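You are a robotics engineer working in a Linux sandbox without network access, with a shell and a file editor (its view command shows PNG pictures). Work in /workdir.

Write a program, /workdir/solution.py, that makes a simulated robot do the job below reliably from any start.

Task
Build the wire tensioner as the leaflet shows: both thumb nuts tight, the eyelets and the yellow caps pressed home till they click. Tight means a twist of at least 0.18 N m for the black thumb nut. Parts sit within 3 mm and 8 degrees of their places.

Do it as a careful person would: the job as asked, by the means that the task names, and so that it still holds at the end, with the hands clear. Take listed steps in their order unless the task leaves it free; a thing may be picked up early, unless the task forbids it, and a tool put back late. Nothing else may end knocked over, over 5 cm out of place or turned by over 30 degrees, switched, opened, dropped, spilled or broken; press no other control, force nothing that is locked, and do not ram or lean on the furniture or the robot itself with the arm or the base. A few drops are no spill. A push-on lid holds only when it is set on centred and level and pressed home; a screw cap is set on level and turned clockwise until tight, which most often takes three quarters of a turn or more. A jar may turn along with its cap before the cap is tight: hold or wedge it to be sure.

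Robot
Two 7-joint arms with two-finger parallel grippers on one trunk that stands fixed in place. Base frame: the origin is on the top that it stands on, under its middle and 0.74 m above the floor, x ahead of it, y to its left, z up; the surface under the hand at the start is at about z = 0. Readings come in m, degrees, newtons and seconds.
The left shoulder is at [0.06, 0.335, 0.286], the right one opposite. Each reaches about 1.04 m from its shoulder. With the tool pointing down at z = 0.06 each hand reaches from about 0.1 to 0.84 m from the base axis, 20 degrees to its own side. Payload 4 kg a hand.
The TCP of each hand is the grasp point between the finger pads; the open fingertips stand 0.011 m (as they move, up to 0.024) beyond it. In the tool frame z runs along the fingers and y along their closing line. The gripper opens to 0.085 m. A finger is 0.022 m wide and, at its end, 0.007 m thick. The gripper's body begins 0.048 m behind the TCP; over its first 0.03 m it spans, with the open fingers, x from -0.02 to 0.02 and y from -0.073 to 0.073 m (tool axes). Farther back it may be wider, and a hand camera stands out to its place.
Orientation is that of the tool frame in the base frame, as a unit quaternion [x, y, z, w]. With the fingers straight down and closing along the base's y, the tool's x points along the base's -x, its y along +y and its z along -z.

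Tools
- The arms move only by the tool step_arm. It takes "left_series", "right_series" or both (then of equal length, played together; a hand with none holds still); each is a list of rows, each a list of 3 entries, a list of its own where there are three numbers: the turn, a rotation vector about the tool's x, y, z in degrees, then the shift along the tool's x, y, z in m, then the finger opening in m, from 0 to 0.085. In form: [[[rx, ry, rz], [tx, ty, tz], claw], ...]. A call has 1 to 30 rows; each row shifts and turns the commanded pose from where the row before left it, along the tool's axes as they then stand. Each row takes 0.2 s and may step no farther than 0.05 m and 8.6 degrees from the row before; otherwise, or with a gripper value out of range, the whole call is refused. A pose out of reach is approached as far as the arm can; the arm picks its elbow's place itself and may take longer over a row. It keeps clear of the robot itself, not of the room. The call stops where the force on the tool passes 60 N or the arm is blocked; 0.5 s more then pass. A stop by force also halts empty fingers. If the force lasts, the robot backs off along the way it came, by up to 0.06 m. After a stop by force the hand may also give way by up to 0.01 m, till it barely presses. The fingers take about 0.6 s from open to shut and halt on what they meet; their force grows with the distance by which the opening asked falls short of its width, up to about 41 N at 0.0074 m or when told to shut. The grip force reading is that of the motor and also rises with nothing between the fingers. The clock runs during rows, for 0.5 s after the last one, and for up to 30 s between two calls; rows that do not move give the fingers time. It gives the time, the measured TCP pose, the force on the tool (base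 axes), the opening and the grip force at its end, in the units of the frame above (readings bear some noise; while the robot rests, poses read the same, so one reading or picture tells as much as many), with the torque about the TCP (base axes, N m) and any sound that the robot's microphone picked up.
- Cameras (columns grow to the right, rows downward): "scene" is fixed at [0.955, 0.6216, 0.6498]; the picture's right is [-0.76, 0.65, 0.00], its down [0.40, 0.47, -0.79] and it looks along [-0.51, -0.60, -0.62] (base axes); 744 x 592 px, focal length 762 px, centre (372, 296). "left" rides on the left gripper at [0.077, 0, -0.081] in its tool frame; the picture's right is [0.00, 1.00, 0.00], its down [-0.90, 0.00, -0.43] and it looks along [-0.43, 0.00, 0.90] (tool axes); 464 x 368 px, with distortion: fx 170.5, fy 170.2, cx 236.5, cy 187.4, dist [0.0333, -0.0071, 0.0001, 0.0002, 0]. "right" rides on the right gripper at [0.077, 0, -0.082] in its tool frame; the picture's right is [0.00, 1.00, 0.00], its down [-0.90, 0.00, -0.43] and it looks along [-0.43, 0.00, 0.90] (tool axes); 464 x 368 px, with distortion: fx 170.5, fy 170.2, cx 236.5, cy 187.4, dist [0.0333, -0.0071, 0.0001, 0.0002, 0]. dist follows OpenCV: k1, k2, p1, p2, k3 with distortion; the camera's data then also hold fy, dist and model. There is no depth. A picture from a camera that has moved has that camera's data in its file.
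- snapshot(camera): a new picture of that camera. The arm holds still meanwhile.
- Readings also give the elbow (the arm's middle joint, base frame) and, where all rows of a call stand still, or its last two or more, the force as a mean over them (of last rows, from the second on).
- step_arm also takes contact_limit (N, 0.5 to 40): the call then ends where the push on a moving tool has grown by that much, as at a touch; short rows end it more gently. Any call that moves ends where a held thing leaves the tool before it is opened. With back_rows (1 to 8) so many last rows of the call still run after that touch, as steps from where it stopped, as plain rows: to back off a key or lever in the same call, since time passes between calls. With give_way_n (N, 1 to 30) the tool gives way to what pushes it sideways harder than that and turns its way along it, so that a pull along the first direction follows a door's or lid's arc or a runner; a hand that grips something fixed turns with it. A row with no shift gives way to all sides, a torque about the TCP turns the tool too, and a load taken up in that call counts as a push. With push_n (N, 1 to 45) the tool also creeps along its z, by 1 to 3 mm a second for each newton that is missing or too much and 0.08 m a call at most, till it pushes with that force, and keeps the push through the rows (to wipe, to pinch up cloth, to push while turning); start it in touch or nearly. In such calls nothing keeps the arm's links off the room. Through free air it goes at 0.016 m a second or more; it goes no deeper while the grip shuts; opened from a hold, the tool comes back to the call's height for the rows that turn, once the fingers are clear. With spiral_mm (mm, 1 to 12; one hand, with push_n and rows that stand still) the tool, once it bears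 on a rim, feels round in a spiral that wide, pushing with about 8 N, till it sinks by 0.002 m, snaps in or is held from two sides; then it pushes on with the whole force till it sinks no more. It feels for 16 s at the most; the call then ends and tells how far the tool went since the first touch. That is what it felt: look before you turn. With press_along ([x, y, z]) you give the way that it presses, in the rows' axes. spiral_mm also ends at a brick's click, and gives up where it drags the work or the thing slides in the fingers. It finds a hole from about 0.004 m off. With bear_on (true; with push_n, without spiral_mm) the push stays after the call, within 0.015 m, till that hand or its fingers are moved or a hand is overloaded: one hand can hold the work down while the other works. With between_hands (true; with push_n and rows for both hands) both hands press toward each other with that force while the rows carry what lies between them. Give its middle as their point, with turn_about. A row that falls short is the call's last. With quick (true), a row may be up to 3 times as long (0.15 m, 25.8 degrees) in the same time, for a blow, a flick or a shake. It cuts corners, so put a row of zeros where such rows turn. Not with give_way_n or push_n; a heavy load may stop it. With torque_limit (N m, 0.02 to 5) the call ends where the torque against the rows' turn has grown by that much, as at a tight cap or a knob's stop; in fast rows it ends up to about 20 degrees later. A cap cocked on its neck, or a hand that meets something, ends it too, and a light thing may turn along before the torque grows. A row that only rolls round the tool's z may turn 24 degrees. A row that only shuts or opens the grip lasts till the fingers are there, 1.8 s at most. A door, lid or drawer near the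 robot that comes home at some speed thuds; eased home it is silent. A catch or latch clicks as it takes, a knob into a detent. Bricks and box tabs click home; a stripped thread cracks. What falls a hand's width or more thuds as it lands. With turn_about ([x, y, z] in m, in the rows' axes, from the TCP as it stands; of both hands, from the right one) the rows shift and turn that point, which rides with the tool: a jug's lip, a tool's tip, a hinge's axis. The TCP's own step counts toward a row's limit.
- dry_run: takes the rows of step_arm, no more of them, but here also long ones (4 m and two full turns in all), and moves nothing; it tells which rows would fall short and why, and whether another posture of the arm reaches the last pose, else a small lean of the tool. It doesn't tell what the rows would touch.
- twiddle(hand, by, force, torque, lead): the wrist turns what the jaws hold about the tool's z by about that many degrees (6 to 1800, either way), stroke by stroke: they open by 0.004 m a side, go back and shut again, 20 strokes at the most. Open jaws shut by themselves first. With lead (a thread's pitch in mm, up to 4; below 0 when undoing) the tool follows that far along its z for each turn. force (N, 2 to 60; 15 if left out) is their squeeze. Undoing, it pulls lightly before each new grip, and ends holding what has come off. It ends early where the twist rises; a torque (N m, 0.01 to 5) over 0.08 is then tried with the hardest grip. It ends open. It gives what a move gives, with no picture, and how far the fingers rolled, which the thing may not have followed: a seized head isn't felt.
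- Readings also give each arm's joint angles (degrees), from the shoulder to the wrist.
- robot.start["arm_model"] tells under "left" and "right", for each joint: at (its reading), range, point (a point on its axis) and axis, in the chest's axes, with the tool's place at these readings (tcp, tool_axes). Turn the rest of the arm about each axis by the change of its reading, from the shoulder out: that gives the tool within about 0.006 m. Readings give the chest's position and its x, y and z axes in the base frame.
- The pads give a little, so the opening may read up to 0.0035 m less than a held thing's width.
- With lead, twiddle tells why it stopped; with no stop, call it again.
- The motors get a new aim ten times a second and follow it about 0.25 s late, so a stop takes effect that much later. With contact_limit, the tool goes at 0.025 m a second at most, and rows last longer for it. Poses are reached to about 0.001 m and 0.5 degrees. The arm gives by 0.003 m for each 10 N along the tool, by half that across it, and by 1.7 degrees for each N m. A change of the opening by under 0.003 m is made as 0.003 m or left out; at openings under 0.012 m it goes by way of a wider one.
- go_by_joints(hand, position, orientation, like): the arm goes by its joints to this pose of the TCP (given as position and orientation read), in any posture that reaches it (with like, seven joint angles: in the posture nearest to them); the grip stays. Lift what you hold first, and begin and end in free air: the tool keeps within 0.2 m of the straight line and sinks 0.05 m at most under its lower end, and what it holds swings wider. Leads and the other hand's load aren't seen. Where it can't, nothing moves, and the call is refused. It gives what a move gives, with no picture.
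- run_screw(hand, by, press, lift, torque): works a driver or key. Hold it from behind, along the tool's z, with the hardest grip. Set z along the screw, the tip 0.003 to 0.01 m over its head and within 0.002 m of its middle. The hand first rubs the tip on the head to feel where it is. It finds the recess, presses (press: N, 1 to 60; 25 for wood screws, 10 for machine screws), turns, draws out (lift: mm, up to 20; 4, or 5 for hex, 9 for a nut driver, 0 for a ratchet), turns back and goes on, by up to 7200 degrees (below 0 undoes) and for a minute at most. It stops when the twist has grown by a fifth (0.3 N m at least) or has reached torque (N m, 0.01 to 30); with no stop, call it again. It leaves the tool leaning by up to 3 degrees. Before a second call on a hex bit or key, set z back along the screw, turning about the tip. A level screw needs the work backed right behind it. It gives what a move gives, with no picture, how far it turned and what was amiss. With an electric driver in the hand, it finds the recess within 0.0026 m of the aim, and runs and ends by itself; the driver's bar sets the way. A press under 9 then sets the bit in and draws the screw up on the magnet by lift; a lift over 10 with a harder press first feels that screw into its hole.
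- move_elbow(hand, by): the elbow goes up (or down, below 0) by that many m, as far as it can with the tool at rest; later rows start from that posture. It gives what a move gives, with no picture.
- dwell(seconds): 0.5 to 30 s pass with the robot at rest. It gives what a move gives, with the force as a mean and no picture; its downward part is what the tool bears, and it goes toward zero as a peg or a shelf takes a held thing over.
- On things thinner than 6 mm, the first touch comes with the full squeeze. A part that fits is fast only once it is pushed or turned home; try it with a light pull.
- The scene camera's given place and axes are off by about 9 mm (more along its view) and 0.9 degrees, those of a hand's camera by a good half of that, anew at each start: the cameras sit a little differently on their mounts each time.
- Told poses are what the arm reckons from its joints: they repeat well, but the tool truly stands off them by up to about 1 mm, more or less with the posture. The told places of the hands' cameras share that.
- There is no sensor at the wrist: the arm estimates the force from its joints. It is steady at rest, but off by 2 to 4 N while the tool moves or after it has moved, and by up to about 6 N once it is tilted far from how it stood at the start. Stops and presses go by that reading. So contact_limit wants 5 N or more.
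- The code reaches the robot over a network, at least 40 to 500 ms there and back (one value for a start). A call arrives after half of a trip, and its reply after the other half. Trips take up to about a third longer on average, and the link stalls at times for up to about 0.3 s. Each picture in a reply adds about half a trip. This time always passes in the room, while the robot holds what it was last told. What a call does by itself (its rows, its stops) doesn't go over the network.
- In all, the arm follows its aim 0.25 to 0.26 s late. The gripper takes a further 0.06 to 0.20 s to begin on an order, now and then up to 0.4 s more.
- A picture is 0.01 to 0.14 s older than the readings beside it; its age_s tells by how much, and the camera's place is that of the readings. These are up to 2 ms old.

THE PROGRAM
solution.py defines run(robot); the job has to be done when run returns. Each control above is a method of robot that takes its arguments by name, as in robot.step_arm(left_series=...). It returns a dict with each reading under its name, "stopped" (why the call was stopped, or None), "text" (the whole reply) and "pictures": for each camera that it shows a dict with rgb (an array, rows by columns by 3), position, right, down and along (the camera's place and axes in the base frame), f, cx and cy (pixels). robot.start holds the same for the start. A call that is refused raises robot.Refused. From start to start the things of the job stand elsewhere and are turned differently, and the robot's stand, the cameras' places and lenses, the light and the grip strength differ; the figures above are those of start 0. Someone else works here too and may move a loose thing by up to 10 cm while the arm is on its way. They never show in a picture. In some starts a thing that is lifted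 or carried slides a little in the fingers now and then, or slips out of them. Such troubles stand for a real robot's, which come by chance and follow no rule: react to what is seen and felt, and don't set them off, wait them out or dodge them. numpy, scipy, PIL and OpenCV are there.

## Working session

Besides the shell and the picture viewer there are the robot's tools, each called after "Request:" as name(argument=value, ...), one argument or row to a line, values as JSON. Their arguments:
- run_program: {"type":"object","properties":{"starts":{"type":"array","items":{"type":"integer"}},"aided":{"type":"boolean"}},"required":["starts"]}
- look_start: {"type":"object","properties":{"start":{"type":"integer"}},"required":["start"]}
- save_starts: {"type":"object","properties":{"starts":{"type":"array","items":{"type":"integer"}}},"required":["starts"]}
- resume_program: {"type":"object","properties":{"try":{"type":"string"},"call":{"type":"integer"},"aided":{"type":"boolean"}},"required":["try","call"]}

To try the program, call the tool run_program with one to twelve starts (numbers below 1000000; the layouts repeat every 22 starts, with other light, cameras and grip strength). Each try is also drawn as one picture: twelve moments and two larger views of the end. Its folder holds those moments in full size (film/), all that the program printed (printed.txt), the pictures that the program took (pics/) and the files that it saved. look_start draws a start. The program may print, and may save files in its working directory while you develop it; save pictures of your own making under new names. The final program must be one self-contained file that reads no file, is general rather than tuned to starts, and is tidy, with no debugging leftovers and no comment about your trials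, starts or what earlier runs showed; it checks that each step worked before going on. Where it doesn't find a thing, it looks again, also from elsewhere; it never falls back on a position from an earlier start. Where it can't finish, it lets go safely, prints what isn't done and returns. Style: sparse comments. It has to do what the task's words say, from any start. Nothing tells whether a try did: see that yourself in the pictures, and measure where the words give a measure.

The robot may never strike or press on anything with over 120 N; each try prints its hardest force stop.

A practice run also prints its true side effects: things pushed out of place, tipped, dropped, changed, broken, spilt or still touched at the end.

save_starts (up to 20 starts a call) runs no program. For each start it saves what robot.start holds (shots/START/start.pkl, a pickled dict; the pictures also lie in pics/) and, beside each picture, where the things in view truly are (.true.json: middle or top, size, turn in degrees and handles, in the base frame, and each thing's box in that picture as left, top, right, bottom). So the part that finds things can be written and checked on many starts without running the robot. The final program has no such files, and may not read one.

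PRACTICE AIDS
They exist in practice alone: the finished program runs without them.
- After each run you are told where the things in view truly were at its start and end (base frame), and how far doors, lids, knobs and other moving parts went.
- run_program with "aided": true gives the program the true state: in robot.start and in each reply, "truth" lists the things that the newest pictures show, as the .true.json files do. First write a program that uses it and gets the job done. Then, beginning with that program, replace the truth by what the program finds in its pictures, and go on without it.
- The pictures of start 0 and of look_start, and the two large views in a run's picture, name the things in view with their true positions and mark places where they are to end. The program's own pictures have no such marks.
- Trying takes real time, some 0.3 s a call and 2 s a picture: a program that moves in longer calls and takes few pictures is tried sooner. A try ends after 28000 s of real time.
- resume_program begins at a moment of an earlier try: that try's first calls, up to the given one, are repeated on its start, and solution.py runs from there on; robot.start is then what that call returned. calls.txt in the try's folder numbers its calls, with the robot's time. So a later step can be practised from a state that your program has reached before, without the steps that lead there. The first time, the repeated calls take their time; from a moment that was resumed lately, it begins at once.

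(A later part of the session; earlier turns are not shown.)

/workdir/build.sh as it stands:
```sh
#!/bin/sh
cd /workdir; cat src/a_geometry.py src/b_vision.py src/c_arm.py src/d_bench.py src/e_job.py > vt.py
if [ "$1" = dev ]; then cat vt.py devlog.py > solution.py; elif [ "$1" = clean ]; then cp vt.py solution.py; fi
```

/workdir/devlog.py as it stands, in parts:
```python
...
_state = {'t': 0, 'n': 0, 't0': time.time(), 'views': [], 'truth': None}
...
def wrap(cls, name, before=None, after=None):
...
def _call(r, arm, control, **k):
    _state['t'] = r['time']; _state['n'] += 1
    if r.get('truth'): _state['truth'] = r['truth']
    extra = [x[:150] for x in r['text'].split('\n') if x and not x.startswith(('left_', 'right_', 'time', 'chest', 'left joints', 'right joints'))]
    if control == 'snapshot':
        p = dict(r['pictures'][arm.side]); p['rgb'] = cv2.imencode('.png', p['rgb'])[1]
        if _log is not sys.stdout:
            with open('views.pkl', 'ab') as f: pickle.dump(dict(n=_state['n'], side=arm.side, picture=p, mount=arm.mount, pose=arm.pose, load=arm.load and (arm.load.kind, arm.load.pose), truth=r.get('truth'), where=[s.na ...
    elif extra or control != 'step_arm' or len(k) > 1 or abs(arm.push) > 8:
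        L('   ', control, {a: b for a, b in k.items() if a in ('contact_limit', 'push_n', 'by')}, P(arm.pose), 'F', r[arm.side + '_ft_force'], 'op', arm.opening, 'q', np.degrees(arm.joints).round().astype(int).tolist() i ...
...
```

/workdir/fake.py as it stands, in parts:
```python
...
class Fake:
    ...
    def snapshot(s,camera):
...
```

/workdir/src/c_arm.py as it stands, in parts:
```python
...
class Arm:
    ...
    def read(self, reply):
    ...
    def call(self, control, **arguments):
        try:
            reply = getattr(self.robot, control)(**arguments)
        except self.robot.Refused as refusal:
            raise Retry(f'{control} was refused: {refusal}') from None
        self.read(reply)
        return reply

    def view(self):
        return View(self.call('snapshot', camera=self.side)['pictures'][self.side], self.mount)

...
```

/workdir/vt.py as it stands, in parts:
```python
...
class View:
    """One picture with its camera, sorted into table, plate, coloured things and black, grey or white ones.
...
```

```bash
cd /workdir; python - <<'E'
s=open('src/c_arm.py').read()
s=s.replace("self.call('snapshot', camera=self.side)","self.robot.snapshot(camera=self.side)")
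open('src/c_arm.py','w').write(s)
s=open('devlog.py').read()
a=s.index("    if control == 'snapshot':"); b=s.index("    elif extra or")
s=s[:a]+"    if extra or"+s[b+len("    elif extra or"):]
s+='''
def _view(arm):
    r = arm.robot.snapshot(camera=arm.side); _state['n'] += 1
    if _log is not sys.stdout:
        p = dict(r['pictures'][arm.side]); p['rgb'] = cv2.imencode('.png', p['rgb'])[1]
        with open('views.pkl', 'ab') as f: pickle.dump(dict(n=_state['n'], side=arm.side, picture=p, mount=arm.mount, pose=arm.pose, load=arm.load and (arm.load.kind, arm.load.pose), truth=r.get('truth'), where=[s.name for s in traceback.extract_stack()[-12:] if s.name != 'g']), f)
    return View(r['pictures'][arm.side], arm.mount)
Arm.view = _view
wrap(Builder, 'scene', after=lambda r, s: _state.update(n=_state['n'] + 1))
'''
open('devlog.py','w').write(s)
E
./build.sh dev; cat runs/013_start1/calls.txt | cut -c1-150; cat runs/013_start1/log.txt; cat fall.txt
```

```text
1 0.1 s snapshot
2 2.2 s move_elbow
3 2.6 s dry_run
4 9.2 s step_arm
5 10.4 s step_arm
6 12.2 s move_elbow
7 12.4 s dry_run
8 16.6 s step_arm
9 16.7 s snapshot
[1 2s]     move_elbow {'by': 0.2} (537.4,416.2,273.6 y179.9) F [0.7, 0.9, -0.6] op 0.0853 q [2, 26, 20, 80, -9, 75, -162] ['left hand out of reach, approached as far as the arm can: row 1']
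[4 12s]     move_elbow {'by': 0.2} (276.1,-586.9,250.3 y-49.8) F [1.6, 0.8, -0.3] op 0.0853 q [-14, 8, 42, 111, -6, 63, 8] ['right hand out of reach, approached as far as the arm can: row 1']
[4 12s]   flew right (276,-587,250 h-50 t0) [-14, 8, 42, 111, -6, 63, 8]
[5 17s]   flew left (280,64,168 h60 t0) [37, 17, -16, 116, 7, 48, -118]
== start 1
the plate is not where it was
the plate is not where it was
the plate is not where it was
the plate is not where it was
the plate is not where it was
the plate is not where it was
the plate is not where it was
the plate is not where it was
the plate is not where it was
the plate is not where it was
the plate is not where it was
the plate is not where it was
the plate is not where it was
the plate is not where it was
the plate is not where it was
the plate is not where it was
not done: eyelet in the IN slot, eyelet in the OUT slot, lower steel disc, lower pad, upper pad, upper steel disc, tension wheel, thumb nut over the discs, thumb nut over the wheel, dancer arm, pulley on the plate, pulley on the dancer arm, cap over the plate pulley, cap on the pivot, cap on the dancer arm
   RESULT 1 FAILED t 787 calls 520 pics 189 cpu 64 []
== start 2
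```

Request:
run_program(
  starts=[0,2,3],
  aided=true,
)

```text
start 0: the program ran to its end; ended at 873 s after 678 calls; force stops 0; side effects: none; picture: runs/014_start0/film.png
truly, at the start (base frame, m): tensioner plate middle [0.466, 0.102, 0.029], turned -9.0 degrees; steel pressure disc middle [0.683, 0.038, 0.004], turned 153.0 degrees; white wiper pad middle [0.495, -0.097, 0.005], turned -147.0 degrees; white wiper pad middle [0.772, 0.128, 0.005], turned 168.0 degrees; steel pressure disc middle [0.594, -0.065, 0.004], turned 114.0 degrees; tension wheel middle [0.798, -0.007, 0.008], turned -75.0 degrees; orange dancer arm middle [0.193, 0.242, 0.016], turned 140.0 degrees; pink guide pulley middle [0.247, 0.002, 0.006], turned -42.0 degrees; pink guide pulley middle [0.192, 0.124, 0.006], turned 137.0 degrees; black thumb nut middle [0.614, 0.283, 0.008], turned -116.0 degrees; black thumb nut middle [0.526, -0.035, 0.008], turned -145.0 degrees; yellow retaining cap middle [0.145, 0.169, 0.007], turned -5.0 degrees; yellow retaining cap middle [0.25, 0.113, 0.007], turned 28.0 degrees; yellow retaining cap middle [0.279, -0.148, 0.007], turned -19.0 degrees; red wire eyelet middle [0.074, -0.056, 0.007], turned 48.0 degrees; red wire eyelet middle [0.155, -0.018, 0.007], turned 91.0 degrees
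truly, at the end (base frame, m): tensioner plate middle [0.466, 0.101, 0.029], turned -9.0 degrees; steel pressure disc middle [0.683, 0.038, 0.004], turned 153.0 degrees; white wiper pad middle [0.495, -0.097, 0.005], turned -147.0 degrees; white wiper pad middle [0.772, 0.128, 0.005], turned 168.0 degrees; steel pressure disc middle [0.594, -0.065, 0.004], turned 114.0 degrees; tension wheel middle [0.798, -0.007, 0.008], turned -75.0 degrees; orange dancer arm middle [0.193, 0.242, 0.016], turned 140.0 degrees; pink guide pulley middle [0.247, 0.002, 0.006], turned -42.0 degrees; pink guide pulley middle [0.192, 0.124, 0.006], turned 137.0 degrees; black thumb nut middle [0.614, 0.283, 0.008], turned -116.0 degrees; black thumb nut middle [0.526, -0.035, 0.008], turned -145.0 degrees; yellow retaining cap middle [0.145, 0.169, 0.007], turned -5.0 degrees; yellow retaining cap middle [0.25, 0.113, 0.007], turned 28.0 degrees; yellow retaining cap middle [0.279, -0.148, 0.007], turned -19.0 degrees; red wire eyelet middle [0.449, 0.249, 0.007], turned -105.0 degrees; red wire eyelet middle [0.33, 0.086, 0.023], turned 171.0 degrees
[161] the plate is not where it was
[206] the plate is not where it was
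[250] the plate is not where it was
[294] the plate is not where it was
[340] the plate is not where it was
[383] the plate is not where it was
[428] the plate is not where it was
[471] the plate is not where it was
[518] the plate is not where it was
[563] the plate is not where it was
[608] the plate is not where it was
[655] the plate is not where it was
[702] the plate is not where it was
[746] the plate is not where it was
[791] the plate is not where it was
[836] the plate is not where it was
[873] not done: eyelet in the OUT slot, lower steel disc, lower pad, upper pad, upper steel disc, tension wheel, thumb nut over the discs, thumb nut over the wheel, dancer arm, pulley on the plate, pulley on the dancer arm, cap over the plate pulley, cap on the pivot, cap on the dancer arm

start 2: the program ran to its end; ended at 1065 s after 691 calls; force stops 0; side effects: none; picture: runs/014_start2/film.png
truly, at the start (base frame, m): tensioner plate middle [0.55, -0.055, 0.029], turned 0.0 degrees; steel pressure disc middle [0.362, -0.029, 0.004], turned 167.0 degrees; white wiper pad middle [0.333, -0.107, 0.005], turned -15.0 degrees; white wiper pad middle [0.478, -0.179, 0.005], turned -100.0 degrees; steel pressure disc middle [0.475, -0.291, 0.004], turned -44.0 degrees; tension wheel middle [0.49, 0.145, 0.008], turned -153.0 degrees; orange dancer arm middle [0.735, 0.139, 0.016], turned 96.0 degrees; pink guide pulley middle [0.632, 0.173, 0.006], turned -111.0 degrees; pink guide pulley middle [0.831, 0.04, 0.006], turned -118.0 degrees; black thumb nut middle [0.314, 0.029, 0.008], turned 7.0 degrees; black thumb nut middle [0.259, 0.019, 0.008], turned 64.0 degrees; yellow retaining cap middle [0.601, -0.199, 0.007], turned 5.0 degrees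; yellow retaining cap middle [0.534, 0.074, 0.007], turned 60.0 degrees; yellow retaining cap middle [0.756, -0.213, 0.007], turned 156.0 degrees; red wire eyelet middle [0.69, -0.19, 0.007], turned -171.0 degrees; red wire eyelet middle [0.786, -0.07, 0.007], turned -25.0 degrees
truly, at the end (base frame, m): tensioner plate middle [0.546, -0.073, 0.029], turned 6.0 degrees; steel pressure disc middle [0.475, -0.116, 0.018], turned 171.0 degrees; white wiper pad middle [0.333, -0.107, 0.005], turned -15.0 degrees; white wiper pad middle [0.425, 0.075, 0.005], turned -60.0 degrees; steel pressure disc middle [0.475, -0.291, 0.004], turned -44.0 degrees; tension wheel middle [0.49, 0.145, 0.008], turned -153.0 degrees; orange dancer arm middle [0.735, 0.139, 0.016], turned 96.0 degrees; pink guide pulley middle [0.632, 0.173, 0.006], turned -111.0 degrees; pink guide pulley middle [0.831, 0.04, 0.006], turned -118.0 degrees; black thumb nut middle [0.314, 0.029, 0.008], turned 7.0 degrees; black thumb nut middle [0.259, 0.019, 0.008], turned 64.0 degrees; yellow retaining cap middle [0.601, -0.199, 0.007], turned 5.0 degrees; yellow retaining cap middle [0.534, 0.074, 0.007], turned 60.0 degrees; yellow retaining cap middle [0.756, -0.213, 0.007], turned 156.0 degrees; red wire eyelet middle [0.418, -0.123, 0.024], turned -173.0 degrees; red wire eyelet middle [0.671, -0.008, 0.023], turned -174.0 degrees
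[85] no clear way for the right arm
[159] the eyelet slipped out of the fingers
[165] the eyelet is not where it was
[203] the eyelet has slid in the fingers
[315] the disc has slid in the fingers
[336] the disc has slid in the fingers
[392] the lower pad does not go on
[441] the lower pad does not go on
[495] the lower pad does not go on
[546] the lower pad does not go on
[588] the lower pad does not go on
[630] the lower pad does not go on
[677] the lower pad does not go on
[717] the lower pad does not go on
[761] the lower pad does not go on
[801] the lower pad does not go on
[823] the pad has slid in the fingers
[874] the lower pad does not go on
[915] the lower pad does not go on
[963] the lower pad does not go on
[1010] the lower pad does not go on
[1050] the lower pad does not go on
[1065] not done: lower pad, upper pad, upper steel disc, tension wheel, thumb nut over the discs, thumb nut over the wheel, dancer arm, pulley on the plate, pulley on the dancer arm, cap over the plate pulley, cap on the pivot, cap on the dancer arm

start 3: the program ran to its end; ended at 694 s after 523 calls; force stops 0; side effects: none; picture: runs/014_start3/film.png
truly, at the start (base frame, m): tensioner plate middle [0.295, 0.0, 0.029], turned -90.0 degrees; steel pressure disc middle [0.319, 0.24, 0.004], turned -68.0 degrees; white wiper pad middle [0.404, 0.215, 0.005], turned -62.0 degrees; white wiper pad middle [0.491, -0.019, 0.005], turned -174.0 degrees; steel pressure disc middle [0.256, 0.255, 0.004], turned 64.0 degrees; tension wheel middle [0.463, 0.14, 0.008], turned -2.0 degrees; orange dancer arm middle [0.18, -0.301, 0.016], turned 99.0 degrees; pink guide pulley middle [0.419, -0.011, 0.006], turned -104.0 degrees; pink guide pulley middle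 [0.345, -0.321, 0.006], turned -124.0 degrees; black thumb nut middle [0.139, -0.004, 0.008], turned -46.0 degrees; black thumb nut middle [0.157, 0.1, 0.008], turned 95.0 degrees; yellow retaining cap middle [0.368, -0.246, 0.007], turned -169.0 degrees; yellow retaining cap middle [0.396, -0.128, 0.007], turned -68.0 degrees; yellow retaining cap middle [0.269, -0.301, 0.007], turned -122.0 degrees; red wire eyelet middle [0.42, 0.062, 0.007], turned 99.0 degrees; red wire eyelet middle [0.519, -0.241, 0.007], turned 160.0 degrees
truly, at the end (base frame, m): tensioner plate middle [0.294, 0.0, 0.029], turned -91.0 degrees; steel pressure disc middle [0.26, 0.075, 0.018], turned -68.0 degrees; white wiper pad middle [0.375, 0.226, 0.015], turned -63.0 degrees; white wiper pad middle [0.375, 0.226, 0.005], turned -135.0 degrees; steel pressure disc middle [0.256, 0.255, 0.004], turned 64.0 degrees; tension wheel middle [0.463, 0.14, 0.008], turned -2.0 degrees; orange dancer arm middle [0.18, -0.301, 0.016], turned 99.0 degrees; pink guide pulley middle [0.419, -0.011, 0.006], turned -104.0 degrees; pink guide pulley middle [0.345, -0.321, 0.006], turned -124.0 degrees; black thumb nut middle [0.139, -0.004, 0.008], turned -46.0 degrees; black thumb nut middle [0.157, 0.1, 0.008], turned 95.0 degrees; yellow retaining cap middle [0.368, -0.246, 0.007], turned -169.0 degrees; yellow retaining cap middle [0.396, -0.128, 0.007], turned -68.0 degrees; yellow retaining cap middle [0.269, -0.301, 0.007], turned -122.0 degrees; red wire eyelet middle [0.342, -0.132, 0.023], turned 89.0 degrees; red wire eyelet middle [0.26, 0.133, 0.023], turned -90.0 degrees
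[199] the fingers missed the pad
[210] the pad has slid in the fingers
[252] the lower pad does not go on
[269] the pad has slid in the fingers
[311] the lower pad does not go on
[330] the pad has slid in the fingers
[372] the lower pad does not go on
[410] the lower pad does not go on
[458] the lower pad does not go on
[464] the pad slipped out of the fingers
[511] the lower pad does not go on
[584] that is no pad
[648] found no pad that can be taken and fitted
[668] the pad is not where it was
[673] found no pad that can be taken and fitted
[690] the pad is not where it was
[694] not done: lower pad, upper pad, upper steel disc, tension wheel, thumb nut over the discs, thumb nut over the wheel, dancer arm, pulley on the plate, pulley on the dancer arm, cap over the plate pulley, cap on the pivot, cap on the dancer arm
```

```bash
cd /workdir; cat fall.txt | uniq -c | cut -c1-200; head -120 runs/014_start2/log.txt | cut -c1-230
```

```text
      1 == start 1
     16 the plate is not where it was
      1 not done: eyelet in the IN slot, eyelet in the OUT slot, lower steel disc, lower pad, upper pad, upper steel disc, tension wheel, thumb nut over the discs, thumb nut over the wheel, dancer arm
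      1    RESULT 1 FAILED t 787 calls 520 pics 189 cpu 64 []
      1 == start 2
      1 the tensioner is built
      1    RESULT 2 ok t 826 calls 334 pics 81 cpu 27 []
      1 == start 3
     16 the plate is not where it was
      1 not done: eyelet in the OUT slot, lower steel disc, lower pad, upper pad, upper steel disc, tension wheel, thumb nut over the discs, thumb nut over the wheel, dancer arm, pulley on the plate, 
      1    RESULT 3 FAILED t 872 calls 543 pics 193 cpu 69 []
      1 == start 4
      2 the plate is not where it was
     16 the nut has slid in the fingers
      1 not done: thumb nut over the wheel, dancer arm, pulley on the plate, pulley on the dancer arm, cap over the plate pulley, cap on the pivot, cap on the dancer arm
      1    RESULT 4 FAILED t 864 calls 518 pics 153 cpu 46 []
      1 == start 5
      3 the plate is not where it was
      1 the tensioner is built
      1    RESULT 5 ok t 981 calls 435 pics 119 cpu 39 []
      1 == start 6
      2    * spiral 4.9
      1 the eyelet in the OUT slot does not go on
     15 found no eyelet that can be taken and fitted
      1 not done: eyelet in the OUT slot, lower steel disc, lower pad, upper pad, upper steel disc, tension wheel, thumb nut over the discs, thumb nut over the wheel, dancer arm, pulley on the plate, 
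      1    RESULT 6 FAILED t 196 calls 111 pics 37 cpu 16 []
      1 == start 7
      2    * spiral 6.2
      1 the eyelet in the OUT slot does not go on
     15 found no eyelet that can be taken and fitted
      1 not done: eyelet in the OUT slot, lower steel disc, lower pad, upper pad, upper steel disc, tension wheel, thumb nut over the discs, thumb nut over the wheel, dancer arm, pulley on the plate, 
      1    RESULT 7 FAILED t 198 calls 119 pics 38 cpu 15 []
      1 == start 8
      1 no clear way for the left arm
      1 no clear way for the right arm
      3 the plate is not where it was
      1 the tensioner is built
      1    RESULT 8 ok t 1124 calls 515 pics 138 cpu 48 []
      1 == start 9
      1 no clear way for the right arm
      1 no clear way for the left arm
      4 no clear way for the right arm
      1 no clear way for the left arm
      3 the plate is not where it was
      1 the tensioner is built
      1    RESULT 9 ok t 1157 calls 552 pics 148 cpu 58 []
      1 == start 10
      1 found no eyelet that can be taken and fitted
      1    * spiral 3.5
      1    * spiral 0.0
      1 the eyelet in the OUT slot does not go on
      3 no clear way for the left arm
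      1 the tensioner is built
      1    RESULT 10 ok t 994 calls 427 pics 104 cpu 39 []
      1 == start 11
      1 no clear way for the right arm
      1 the eyelet needs another grip
      1 the tensioner is built
      1    RESULT 11 ok t 859 calls 355 pics 87 cpu 30 []
      1 == start 12
      1 no clear way for the left arm
      3 the plate is not where it was
      1 the lever needs another grip
      1 the tensioner is built
      1    RESULT 12 ok t 1103 calls 484 pics 135 cpu 46 []
      1 == start 13
     16 the plate is not where it was
      1 not done: eyelet in the OUT slot, lower steel disc, lower pad, upper pad, upper steel disc, tension wheel, thumb nut over the discs, thumb nut over the wheel, dancer arm, pulley on the plate, 
      1    RESULT 13 FAILED t 891 calls 539 pics 197 cpu 63 []
      1 == start 14
      1 the plate is not where it was
      2    * spiral 4.1
      1 the eyelet in the OUT slot does not go on
     16 the nut has slid in the fingers
      1 not done: thumb nut over the wheel, dancer arm, pulley on the plate, pulley on the dancer arm, cap over the plate pulley, cap on the pivot, cap on the dancer arm
      1    RESULT 14 FAILED t 828 calls 486 pics 141 cpu 40 []
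      1 == start 15
      1 found no eyelet that can be taken and fitted
      1 the plate is not where it was
     16 no clear way for the right arm
      1 not done: thumb nut over the wheel, dancer arm, pulley on the plate, pulley on the dancer arm, cap over the plate pulley, cap on the pivot, cap on the dancer arm
      1    RESULT 15 FAILED t 584 calls 262 pics 71 cpu 66 []
      1 == start 16
      3 no clear way for the right arm
      1 the lever needs another grip
      3 the plate is not where it was
      1 the tensioner is built
      1    RESULT 16 ok t 1089 calls 534 pics 150 cpu 49 []
      1 == start 17
      3 the plate is not where it was
      1 found no cap that can be taken and fitted
     12 the fingers missed the cap
      1 the cap needs another grip
      2 the fingers missed the cap
      1 not done: cap on the dancer arm
      1    RESULT 17 FAILED t 1118 calls 525 pics 135 cpu 42 []
      1 == start 18
      1 no clear way for the left arm
     15 the plate is not where it was
      1 not done: eyelet in the IN slot, eyelet in the OUT slot, lower steel disc, lower pad, upper pad, upper steel disc, tension wheel, thumb nut over the discs, thumb nut over the wheel, dancer arm
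      1    RESULT 18 FAILED t 724 calls 476 pics 178 cpu 57 []
      1 == start 19
      3 no clear way for the left arm
      1 the tensioner is built
      1    RESULT 19 ok t 969 calls 438 pics 109 cpu 41 []
      1 == start 20
      1 no clear way for the left arm
      1 the plate is not where it was
     16 the nut has slid in the fingers
      1 not done: thumb nut over the wheel, dancer arm, pulley on the plate, pulley on the dancer arm, cap over the plate pulley, cap on the pivot, cap on the dancer arm
      1    RESULT 20 FAILED t 839 calls 507 pics 146 cpu 44 []
      1 == start 21
      2 the plate is not where it was
      2    * spiral 5.8
      1 the eyelet in the OUT slot does not go on
     15 found no eyelet that can be taken and fitted
      1 not done: eyelet in the OUT slot, lower steel disc, lower pad, upper pad, upper steel disc, tension wheel, thumb nut over the discs, thumb nut over the wheel, dancer arm, pulley on the plate, 
      1    RESULT 21 FAILED t 304 calls 189 pics 63 cpu 23 []
[2 2s]     move_elbow {'by': 0.2} (412.1,-204.9,335.3 y180.0) F [-0.6, 1.7, 0.5] op 0.0853 q [-24, 16, -57, 90, 14, 81, 146] ['right hand out of reach, approached as far as the arm can: row 1']
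[4 10s]   flew right (269,-587,251 h-50 t-0) [-50, 7, 1, 110, 0, 63, 1]
[5 12s]   flew left (580,-36,169 h-150 t0) [31, 53, -11, 50, 9, 78, 110]
[7 15s]   flew left (501,35,218 h-60 t20) [29, 24, 2, 98, -17, 43, 44]
[9 18s]   flew left (520,-53,169 h0 t0) [50, 46, 23, 64, -18, 73, -29]
[12 22s]     move_elbow {'by': 0.2} (490.2,-113.7,147.4 y44.5) F [0.5, -0.8, -0.1] op 0.0853 q [62, 52, 14, 58, 9, 74, -100] ['left hand out of reach, approached as far as the arm can: row 1']
[12 22s]   flew left (490,-114,147 h45 t20) [62, 52, 14, 58, 9, 74, -100]
[13 22s]   located 4 (550.2,-55.9,0.0 y-0.6) [ 2.8  4.3 -5.9] [-0.11 -0.04  0.68]
[14 26s]   flew left (390,334,250 h0 t0) [2, 7, 4, 110, -1, 63, 1]
[17 35s]     move_elbow {'by': 0.2} (573.3,-78.9,169.2 y134.9) F [-0.4, 1.8, -0.1] op 0.0853 q [15, 44, -23, 70, 17, 69, 97] ['right hand out of reach, approached as far as the arm can: row 1']
[17 35s]   flew right (573,-79,169 h135 t-0) [15, 44, -23, 70, 17, 69, 97]
[19 38s]   flew right (488,-119,148 h45 t20) [13, 24, -10, 114, -11, 24, 33]
[21 41s]   flew right (520,-47,168 h-15 t0) [42, 38, 18, 79, -12, 64, -38]
[24 45s]     move_elbow {'by': 0.2} (506.1,19.9,148.1 y-59.6) F [-0.7, 1.1, -1.6] op 0.0853 q [58, 48, 20, 69, 5, 70, -105] ['right hand out of reach, approached as far as the arm can: row 1']
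[24 45s]   flew right (506,20,148 h-60 t20) [58, 48, 20, 69, 5, 70, -105]
[25 45s]   located 4 (550.5,-55.0,0.0 y-0.3) [ 1.3 -4.   3.8] [-0.19 -0.07  0.14]
[25 45s] BEARINGS (576.9,245.0,0.0 y85.5) pulley 831,39; lever 737,138; eyelet 787,-71; cap 754,-213; cap 535,73; eyelet 690,-191; cap 600,-198; disc 836,38; wheel 492,145; pulley 633,172; disc 364,-27; pad 332,-106; plain 646,79;
[25 45s] STEP eyelet in the IN slot real 54
[25 45s]   pick right eyelet (689.8,-190.5,0.0 y-171.6) (694,-190,25 h8 t0) aside e4.0 s0.78 w0.86
[26 49s]   flew right (694,-190,106 h8 t0) [10, 57, -6, 53, 5, 71, -6]
[29 53s]     step_arm {'contact_limit': 6} (693.7,-189.8,25.9 y8.3) F [1.1, 1.6, 0.5] op 0.0356 q  []
[31 54s]     load shift 0.34 s0.74
[32 55s]   took (690.4,-190.2,0.0 y-171.5) s0.87 op 22.0 in hand [0.1 0.  0.9]
[34 64s]     move_elbow {'by': 0.2} (396.4,98.9,106.5 y-164.9) F [-0.1, 2.4, -0.1] op 0.022 q [45, 44, -12, 82, 10, 56, 135] ['right hand out of reach, approached as far as the arm can: row 1']
[34 64s]   flew right (396,99,106 h-165 t-0) [45, 44, -12, 82, 10, 56, 135]
[37 68s]     step_arm {'contact_limit': 6} (397.3,98.5,29.1 y-165.1) F [-0.6, 1.3, 1.9] op 0.022 q  ['stopped in row 9 (right hand): TOUCH']
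[37 68s]     let go, part at (401.0,99.5,2.7 y14.9)
[40 71s]   aside (396,99,105 h-165 t0)
[40 71s]   pick right eyelet (401.2,99.7,0.0 y14.7) (384,95,24 h15 t55) direct e2.3 s0.87 w0.93
[42 80s]     move_elbow {'by': 0.2} (353.1,87.7,87.3 y14.9) F [-2.1, 0.4, -1.5] op 0.0352 q [93, 47, 16, 125, -73, -42, 6] ['right hand out of reach, approached as far as the arm can: row 1']
[42 80s]   flew right (353,88,87 h15 t55) [93, 47, 16, 125, -73, -42, 6]
[45 83s]     step_arm {'contact_limit': 6} (385.0,95.2,25.0 y15.0) F [-1.4, 1.1, 0.1] op 0.0352 q  []
[47 84s]     load shift -0.30 s0.54
[48 85s]   took (401.2,100.1,0.0 y14.9) s0.74 op 22.0 in hand [-0.8  0.  -0.1]
[48 85s] !! no clear way for the right arm
[48 85s] STEP eyelet in the IN slot real 107
[51 91s]     move_elbow {'by': 0.2} (386.9,53.0,88.3 y75.4) F [-1.1, 0.8, 0.5] op 0.022 q [20, 47, -11, 135, 42, -50, 9] ['right hand out of reach, approached as far as the arm can: row 1']
[51 91s]   flew right (387,53,88 h75 t55) [20, 47, -11, 135, 42, -50, 9]
[54 96s]     step_arm {'contact_limit': 6} (396.2,83.4,25.0 y75.0) F [-0.9, 0.4, 0.6] op 0.022 q  []
[54 96s]     let go, part at (400.4,99.7,0.0 y75.2)
[57 99s]   aside (386,52,87 h75 t55)
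[57 99s]   pick left eyelet (401.0,99.8,0.0 y75.2) (397,86,26 h75 t45) direct e3.4 s0.74 w0.96
[58 105s]   flew right (268,-588,249 h-50 t0) [-82, 10, -35, 110, 6, 63, -6]
[60 110s]     move_elbow {'by': 0.2} (389.9,57.8,94.3 y75.1) F [-1.3, -1.0, 0.4] op 0.0348 q [67, 53, 12, 83, 22, 78, -143] ['left hand out of reach, approached as far as the arm can: row 1']
[60 110s]   flew left (390,58,94 h75 t45) [67, 53, 12, 83, 22, 78, -143]
[63 113s]     step_arm {'contact_limit': 6} (395.6,85.0,26.2 y75.5) F [-0.4, 0.1, 1.2] op 0.0348 q  []
[65 114s]     load shift 0.36 s0.46
[66 115s]   took (399.6,99.0,0.0 y75.3) s0.94 op 22.0 in hand [0.2 0.  0.3]
[69 125s]     move_elbow {'by': 0.2} (369.6,-88.9,99.5 y179.9) F [-0.4, -1.3, 1.1] op 0.022 q [66, 44, -17, 110, 81, 56, 36] ['left hand out of reach, approached as far as the arm can: row 1']
[69 125s]   flew left (370,-89,100 h180 t-45) [66, 44, -17, 110, 81, 56, 36]
[70 125s]     plate (552.3,-57.2,1.6 y-0.2) lever 
[70 125s]     load shift 0.22 s0.24
[73 128s]     step_arm {'contact_limit': 6} (399.6,-91.7,47.6 y179.4) F [-2.9, -1.0, 0.8] op 0.022 q  ['stopped in row 4 (left hand): TOUCH']
[74 138s]     step_arm {'push_n': 8} (397.9,-89.9,42.3 y-178.7) F [-3.1, -0.2, 2.3] op 0.022 q  ['the left tool went since the first touch: [-0.0012, 0.0015, -0.0047]', 'stopped in row 5 (left hand): it sank and bears again, or is
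[76 140s]     step_arm {} (397.7,-89.9,42.2 y-178.5) F [-4.8, 1.8, 9.1] op 0.022 q  []
[77 140s]     step_arm {} (397.6,-90.0,42.1 y-178.5) F [-5.6, 2.7, 12.7] op 0.022 q  []
[78 141s]     step_arm {} (397.9,-90.4,39.0 y-178.5) F [-5.7, 2.0, 10.3] op 0.022 q  ['heard: snap']
[79 142s]     let go, part at (425.0,-90.0,25.5 y-9.3)
[82 144s]     plate (551.9,-57.2,1.6 y-0.4) lever 
[82 144s]     height -1.2
[82 144s] STEP eyelet in the OUT slot real 206
[82 144s]   pick left eyelet (766.4,-63.7,0.0 y167.5) (765,-63,28 h-12 t25) aside e4.8 s0.30 w0.71
[84 151s]   flew left (749,-60,105 h-13 t25) [30, 62, -9, 47, 21, 49, -31]
[87 155s]     step_arm {'contact_limit': 6} (767.1,-61.3,27.9 y-25.7) F [0.8, 0.8, -0.5] op 0.0352 q  []
[89 156s]     load shift -0.40 s0.52
[90 157s]   took (768.6,-61.8,0.0 y154.3) s0.30 op 22.0 in hand [ 0.7  0.  -0. ]
[91 159s]     step_arm {} (536.1,-29.0,105.2 y18.6) F [-0.7, 0.8, -0.3] op 0.0 q  ['stopped in row 7 (left hand): the held thing left the tool']
[91 159s] !! the eyelet slipped out of the fingers
[91 159s] STEP eyelet in the OUT slot real 225
[91 159s]   pick left eyelet (786.4,-70.3,0.0 y-25.3) (771,-63,24 h-25 t55) direct e2.3 s1.00 w0.68
[93 165s]     move_elbow {'by': 0.2} (741.5,-49.2,87.5 y-25.4) F [0.0, -1.1, 0.5] op 0.0348 q [32, 56, 3, 90, -10, -20, 4] ['left hand out of reach, approached as far as the arm can: row 1']
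[93 165s]   flew left (742,-49,88 h-25 t55) [32, 56, 3, 90, -10, -20, 4]
[94 165s] !! the eyelet is not where it was
[94 165s] STEP eyelet in the OUT slot real 232
[95 168s]   flew left (568,-89,259 h-40 t25) [43, 33, 6, 76, -6, 47, 5]
[96 168s]   pick left eyelet (538.4,-78.5,12.0 y89.5) (538,-83,37 h-90 t0) aside e4.6 s0.91 w0.91
[97 171s]   flew left (537,-82,119 h-90 t-0) [38, 53, -6, 57, 5, 70, 47]
[100 175s]     step_arm {'contact_limit': 6} (538.5,-83.2,37.3 y-91.5) F [-0.3, -0.3, 0.3] op 0.0348 q  []
[102 176s]     load shift -0.11 s0.65
[103 177s]   took (538.4,-79.2,12.0 y88.7) s0.87 op 22.0 in hand [0.  0.  0.5]
[105 183s]     move_elbow {'by': 0.2} (402.9,103.0,106.2 y44.7) F [1.6, 1.1, -0.8] op 0.022 q [48, 30, 21, 110, -15, 42, -63] ['left hand out of reach, approached as far as the arm can: row 1']
[105 183s]   flew left (403,103,106 h45 t0) [48, 30, 21, 110, -15, 42, -63]
[108 186s]     step_arm {'contact_limit': 6} (402.9,102.8,25.2 y45.1) F [0.9, 0.7, -0.2] op 0.022 q  []
[108 186s]     let go, part at (400.1,99.9,-0.8 y-134.9)
[111 189s]   aside (403,102,107 h45 t-0)
[111 189s]   pick left eyelet (399.1,99.0,0.0 y-135.1) (408,108,28 h45 t-30) direct e1.8 s0.89 w0.95
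[112 191s]   flew left (422,121,102 h45 t-30) [17, 41, 8, 98, -33, 65, -34]
[115 194s]     step_arm {'contact_limit': 6} (408.6,107.1,27.9 y45.3) F [1.6, 1.2, -1.1] op 0.0356 q  []
[117 195s]     load shift 0.50 s0.80
[118 197s]   took (398.7,98.5,0.0 y-135.0) s0.91 op 22.0 in hand [-0.7  0.   0.6]
[120 203s]     move_elbow {'by': 0.2} (628.2,-8.0,91.9 y-0.3) F [0.1, -0.2, 1.6] op 0.022 q [56, 53, 11, 106, -60, -40, 15] ['left hand out of reach, approached as far as the arm can: row 1']
[120 203s]   flew left (628,-8,92 h-0 t60) [56, 53, 11, 106, -60, -40, 15]
[121 203s]     plate (552.1,-57.4,-3.9 y-0.5) lever 
[121 203s]     load shift -1.11 s0.70
[121 203s] !! the eyelet has slid in the fingers
[121 203s] STEP eyelet in the OUT slot real 296
[124 210s]     move_elbow {'by': 0.2} (400.1,65.6,103.7 y-90.1) F [-1.3, 0.5, -1.0] op 0.022 q [60, 47, 16, 85, 9, 72, 39] ['left hand out of reach, approached as far as the arm can: row 1']
[124 210s]   flew left (400,66,104 h-90 t-30) [60, 47, 16, 85, 9, 72, 39]
[127 214s]     step_arm {'contact_limit': 6} (399.7,86.6,28.1 y-90.0) F [-0.5, 0.4, 1.0] op 0.022 q  []
[127 214s]     let go, part at (399.6,99.8,0.2 y90.1)
[130 216s]   aside (400,67,103 h-90 t-30)
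[130 216s]   pick right eyelet (400.1,98.1,0.0 y89.8) (400,81,24 h90 t55) direct e3.0 s0.87 w0.92
[131 220s]   flew left (392,335,250 h0 t0) [34, 7, 40, 111, -6, 63, 8]
[134 229s]     move_elbow {'by': 0.2} (399.8,48.4,87.6 y89.8) F [-0.3, 1.0, 0.4] op 0.0352 q [15, 47, -7, 123, 77, -47, -10] ['right hand out of reach, approached as far as the arm can: row 1']
[134 229s]   flew right (400,48,88 h90 t55) [15, 47, -7, 123, 77, -47, -10]
[137 233s]     step_arm {'contact_limit': 6} (399.0,81.1,24.5 y89.7) F [-0.4, 1.2, 0.1] op 0.0352 q  []
[139 235s]     load shift -0.81 s0.30
[140 236s]   took (399.9,98.4,0.0 y89.7) s0.74 op 22.0 in hand [-0.2  0.  -0. ]
[142 243s]     move_elbow {'by': 0.2} (643.9,-7.1,101.8 y179.4) F [-1.0, 1.3, -1.7] op 0.022 q [58, 49, 33, 91, 173, -17, -35] ['right hand out of reach, approached as far as the arm can: row 1']
[142 243s]   flew right (644,-7,102 h179 t-35) [58, 49, 33, 91, 173, -17, -35]
[143 243s]     plate (550.0,-53.6,-0.1 y-0.5) lever 
[143 243s]     load shift -1.18 s0.46
[146 247s]     step_arm {'contact_limit': 6} (663.7,-3.8,48.1 y179.4) F [-0.3, 1.1, 1.1] op 0.022 q  ['stopped in row 4 (right hand): TOUCH']
[147 264s]     step_arm {'push_n': 8} (657.8,-6.5,43.7 y179.0) F [6.4, -0.4, 4.9] op 0.022 q  ['the right tool went since the first touch: [-0.0059, -0.0026, -0.0042]']
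[149 266s]     step_arm {} (657.6,-6.3,43.6 y179.1) F [3.6, -2.2, 10.8] op 0.022 q  []
[150 267s]     step_arm {} (657.6,-6.3,43.6 y179.1) F [2.2, -3.0, 13.7] op 0.022 q  []
[151 267s]     step_arm {} (657.5,-6.2,43.5 y179.0) F [0.9, -3.7, 16.6] op 0.022 q  []
[152 268s]     step_arm {} (657.4,-6.2,43.4 y178.9) F [-0.6, -4.5, 19.6] op 0.022 q  []
[153 269s]     step_arm {} (657.3,-6.0,43.2 y178.9) F [-2.2, -5.3, 22.3] op 0.022 q  []
[154 270s]     step_arm {} (657.3,-5.8,43.0 y178.9) F [-4.0, -5.8, 25.5] op 0.022 q  []
```

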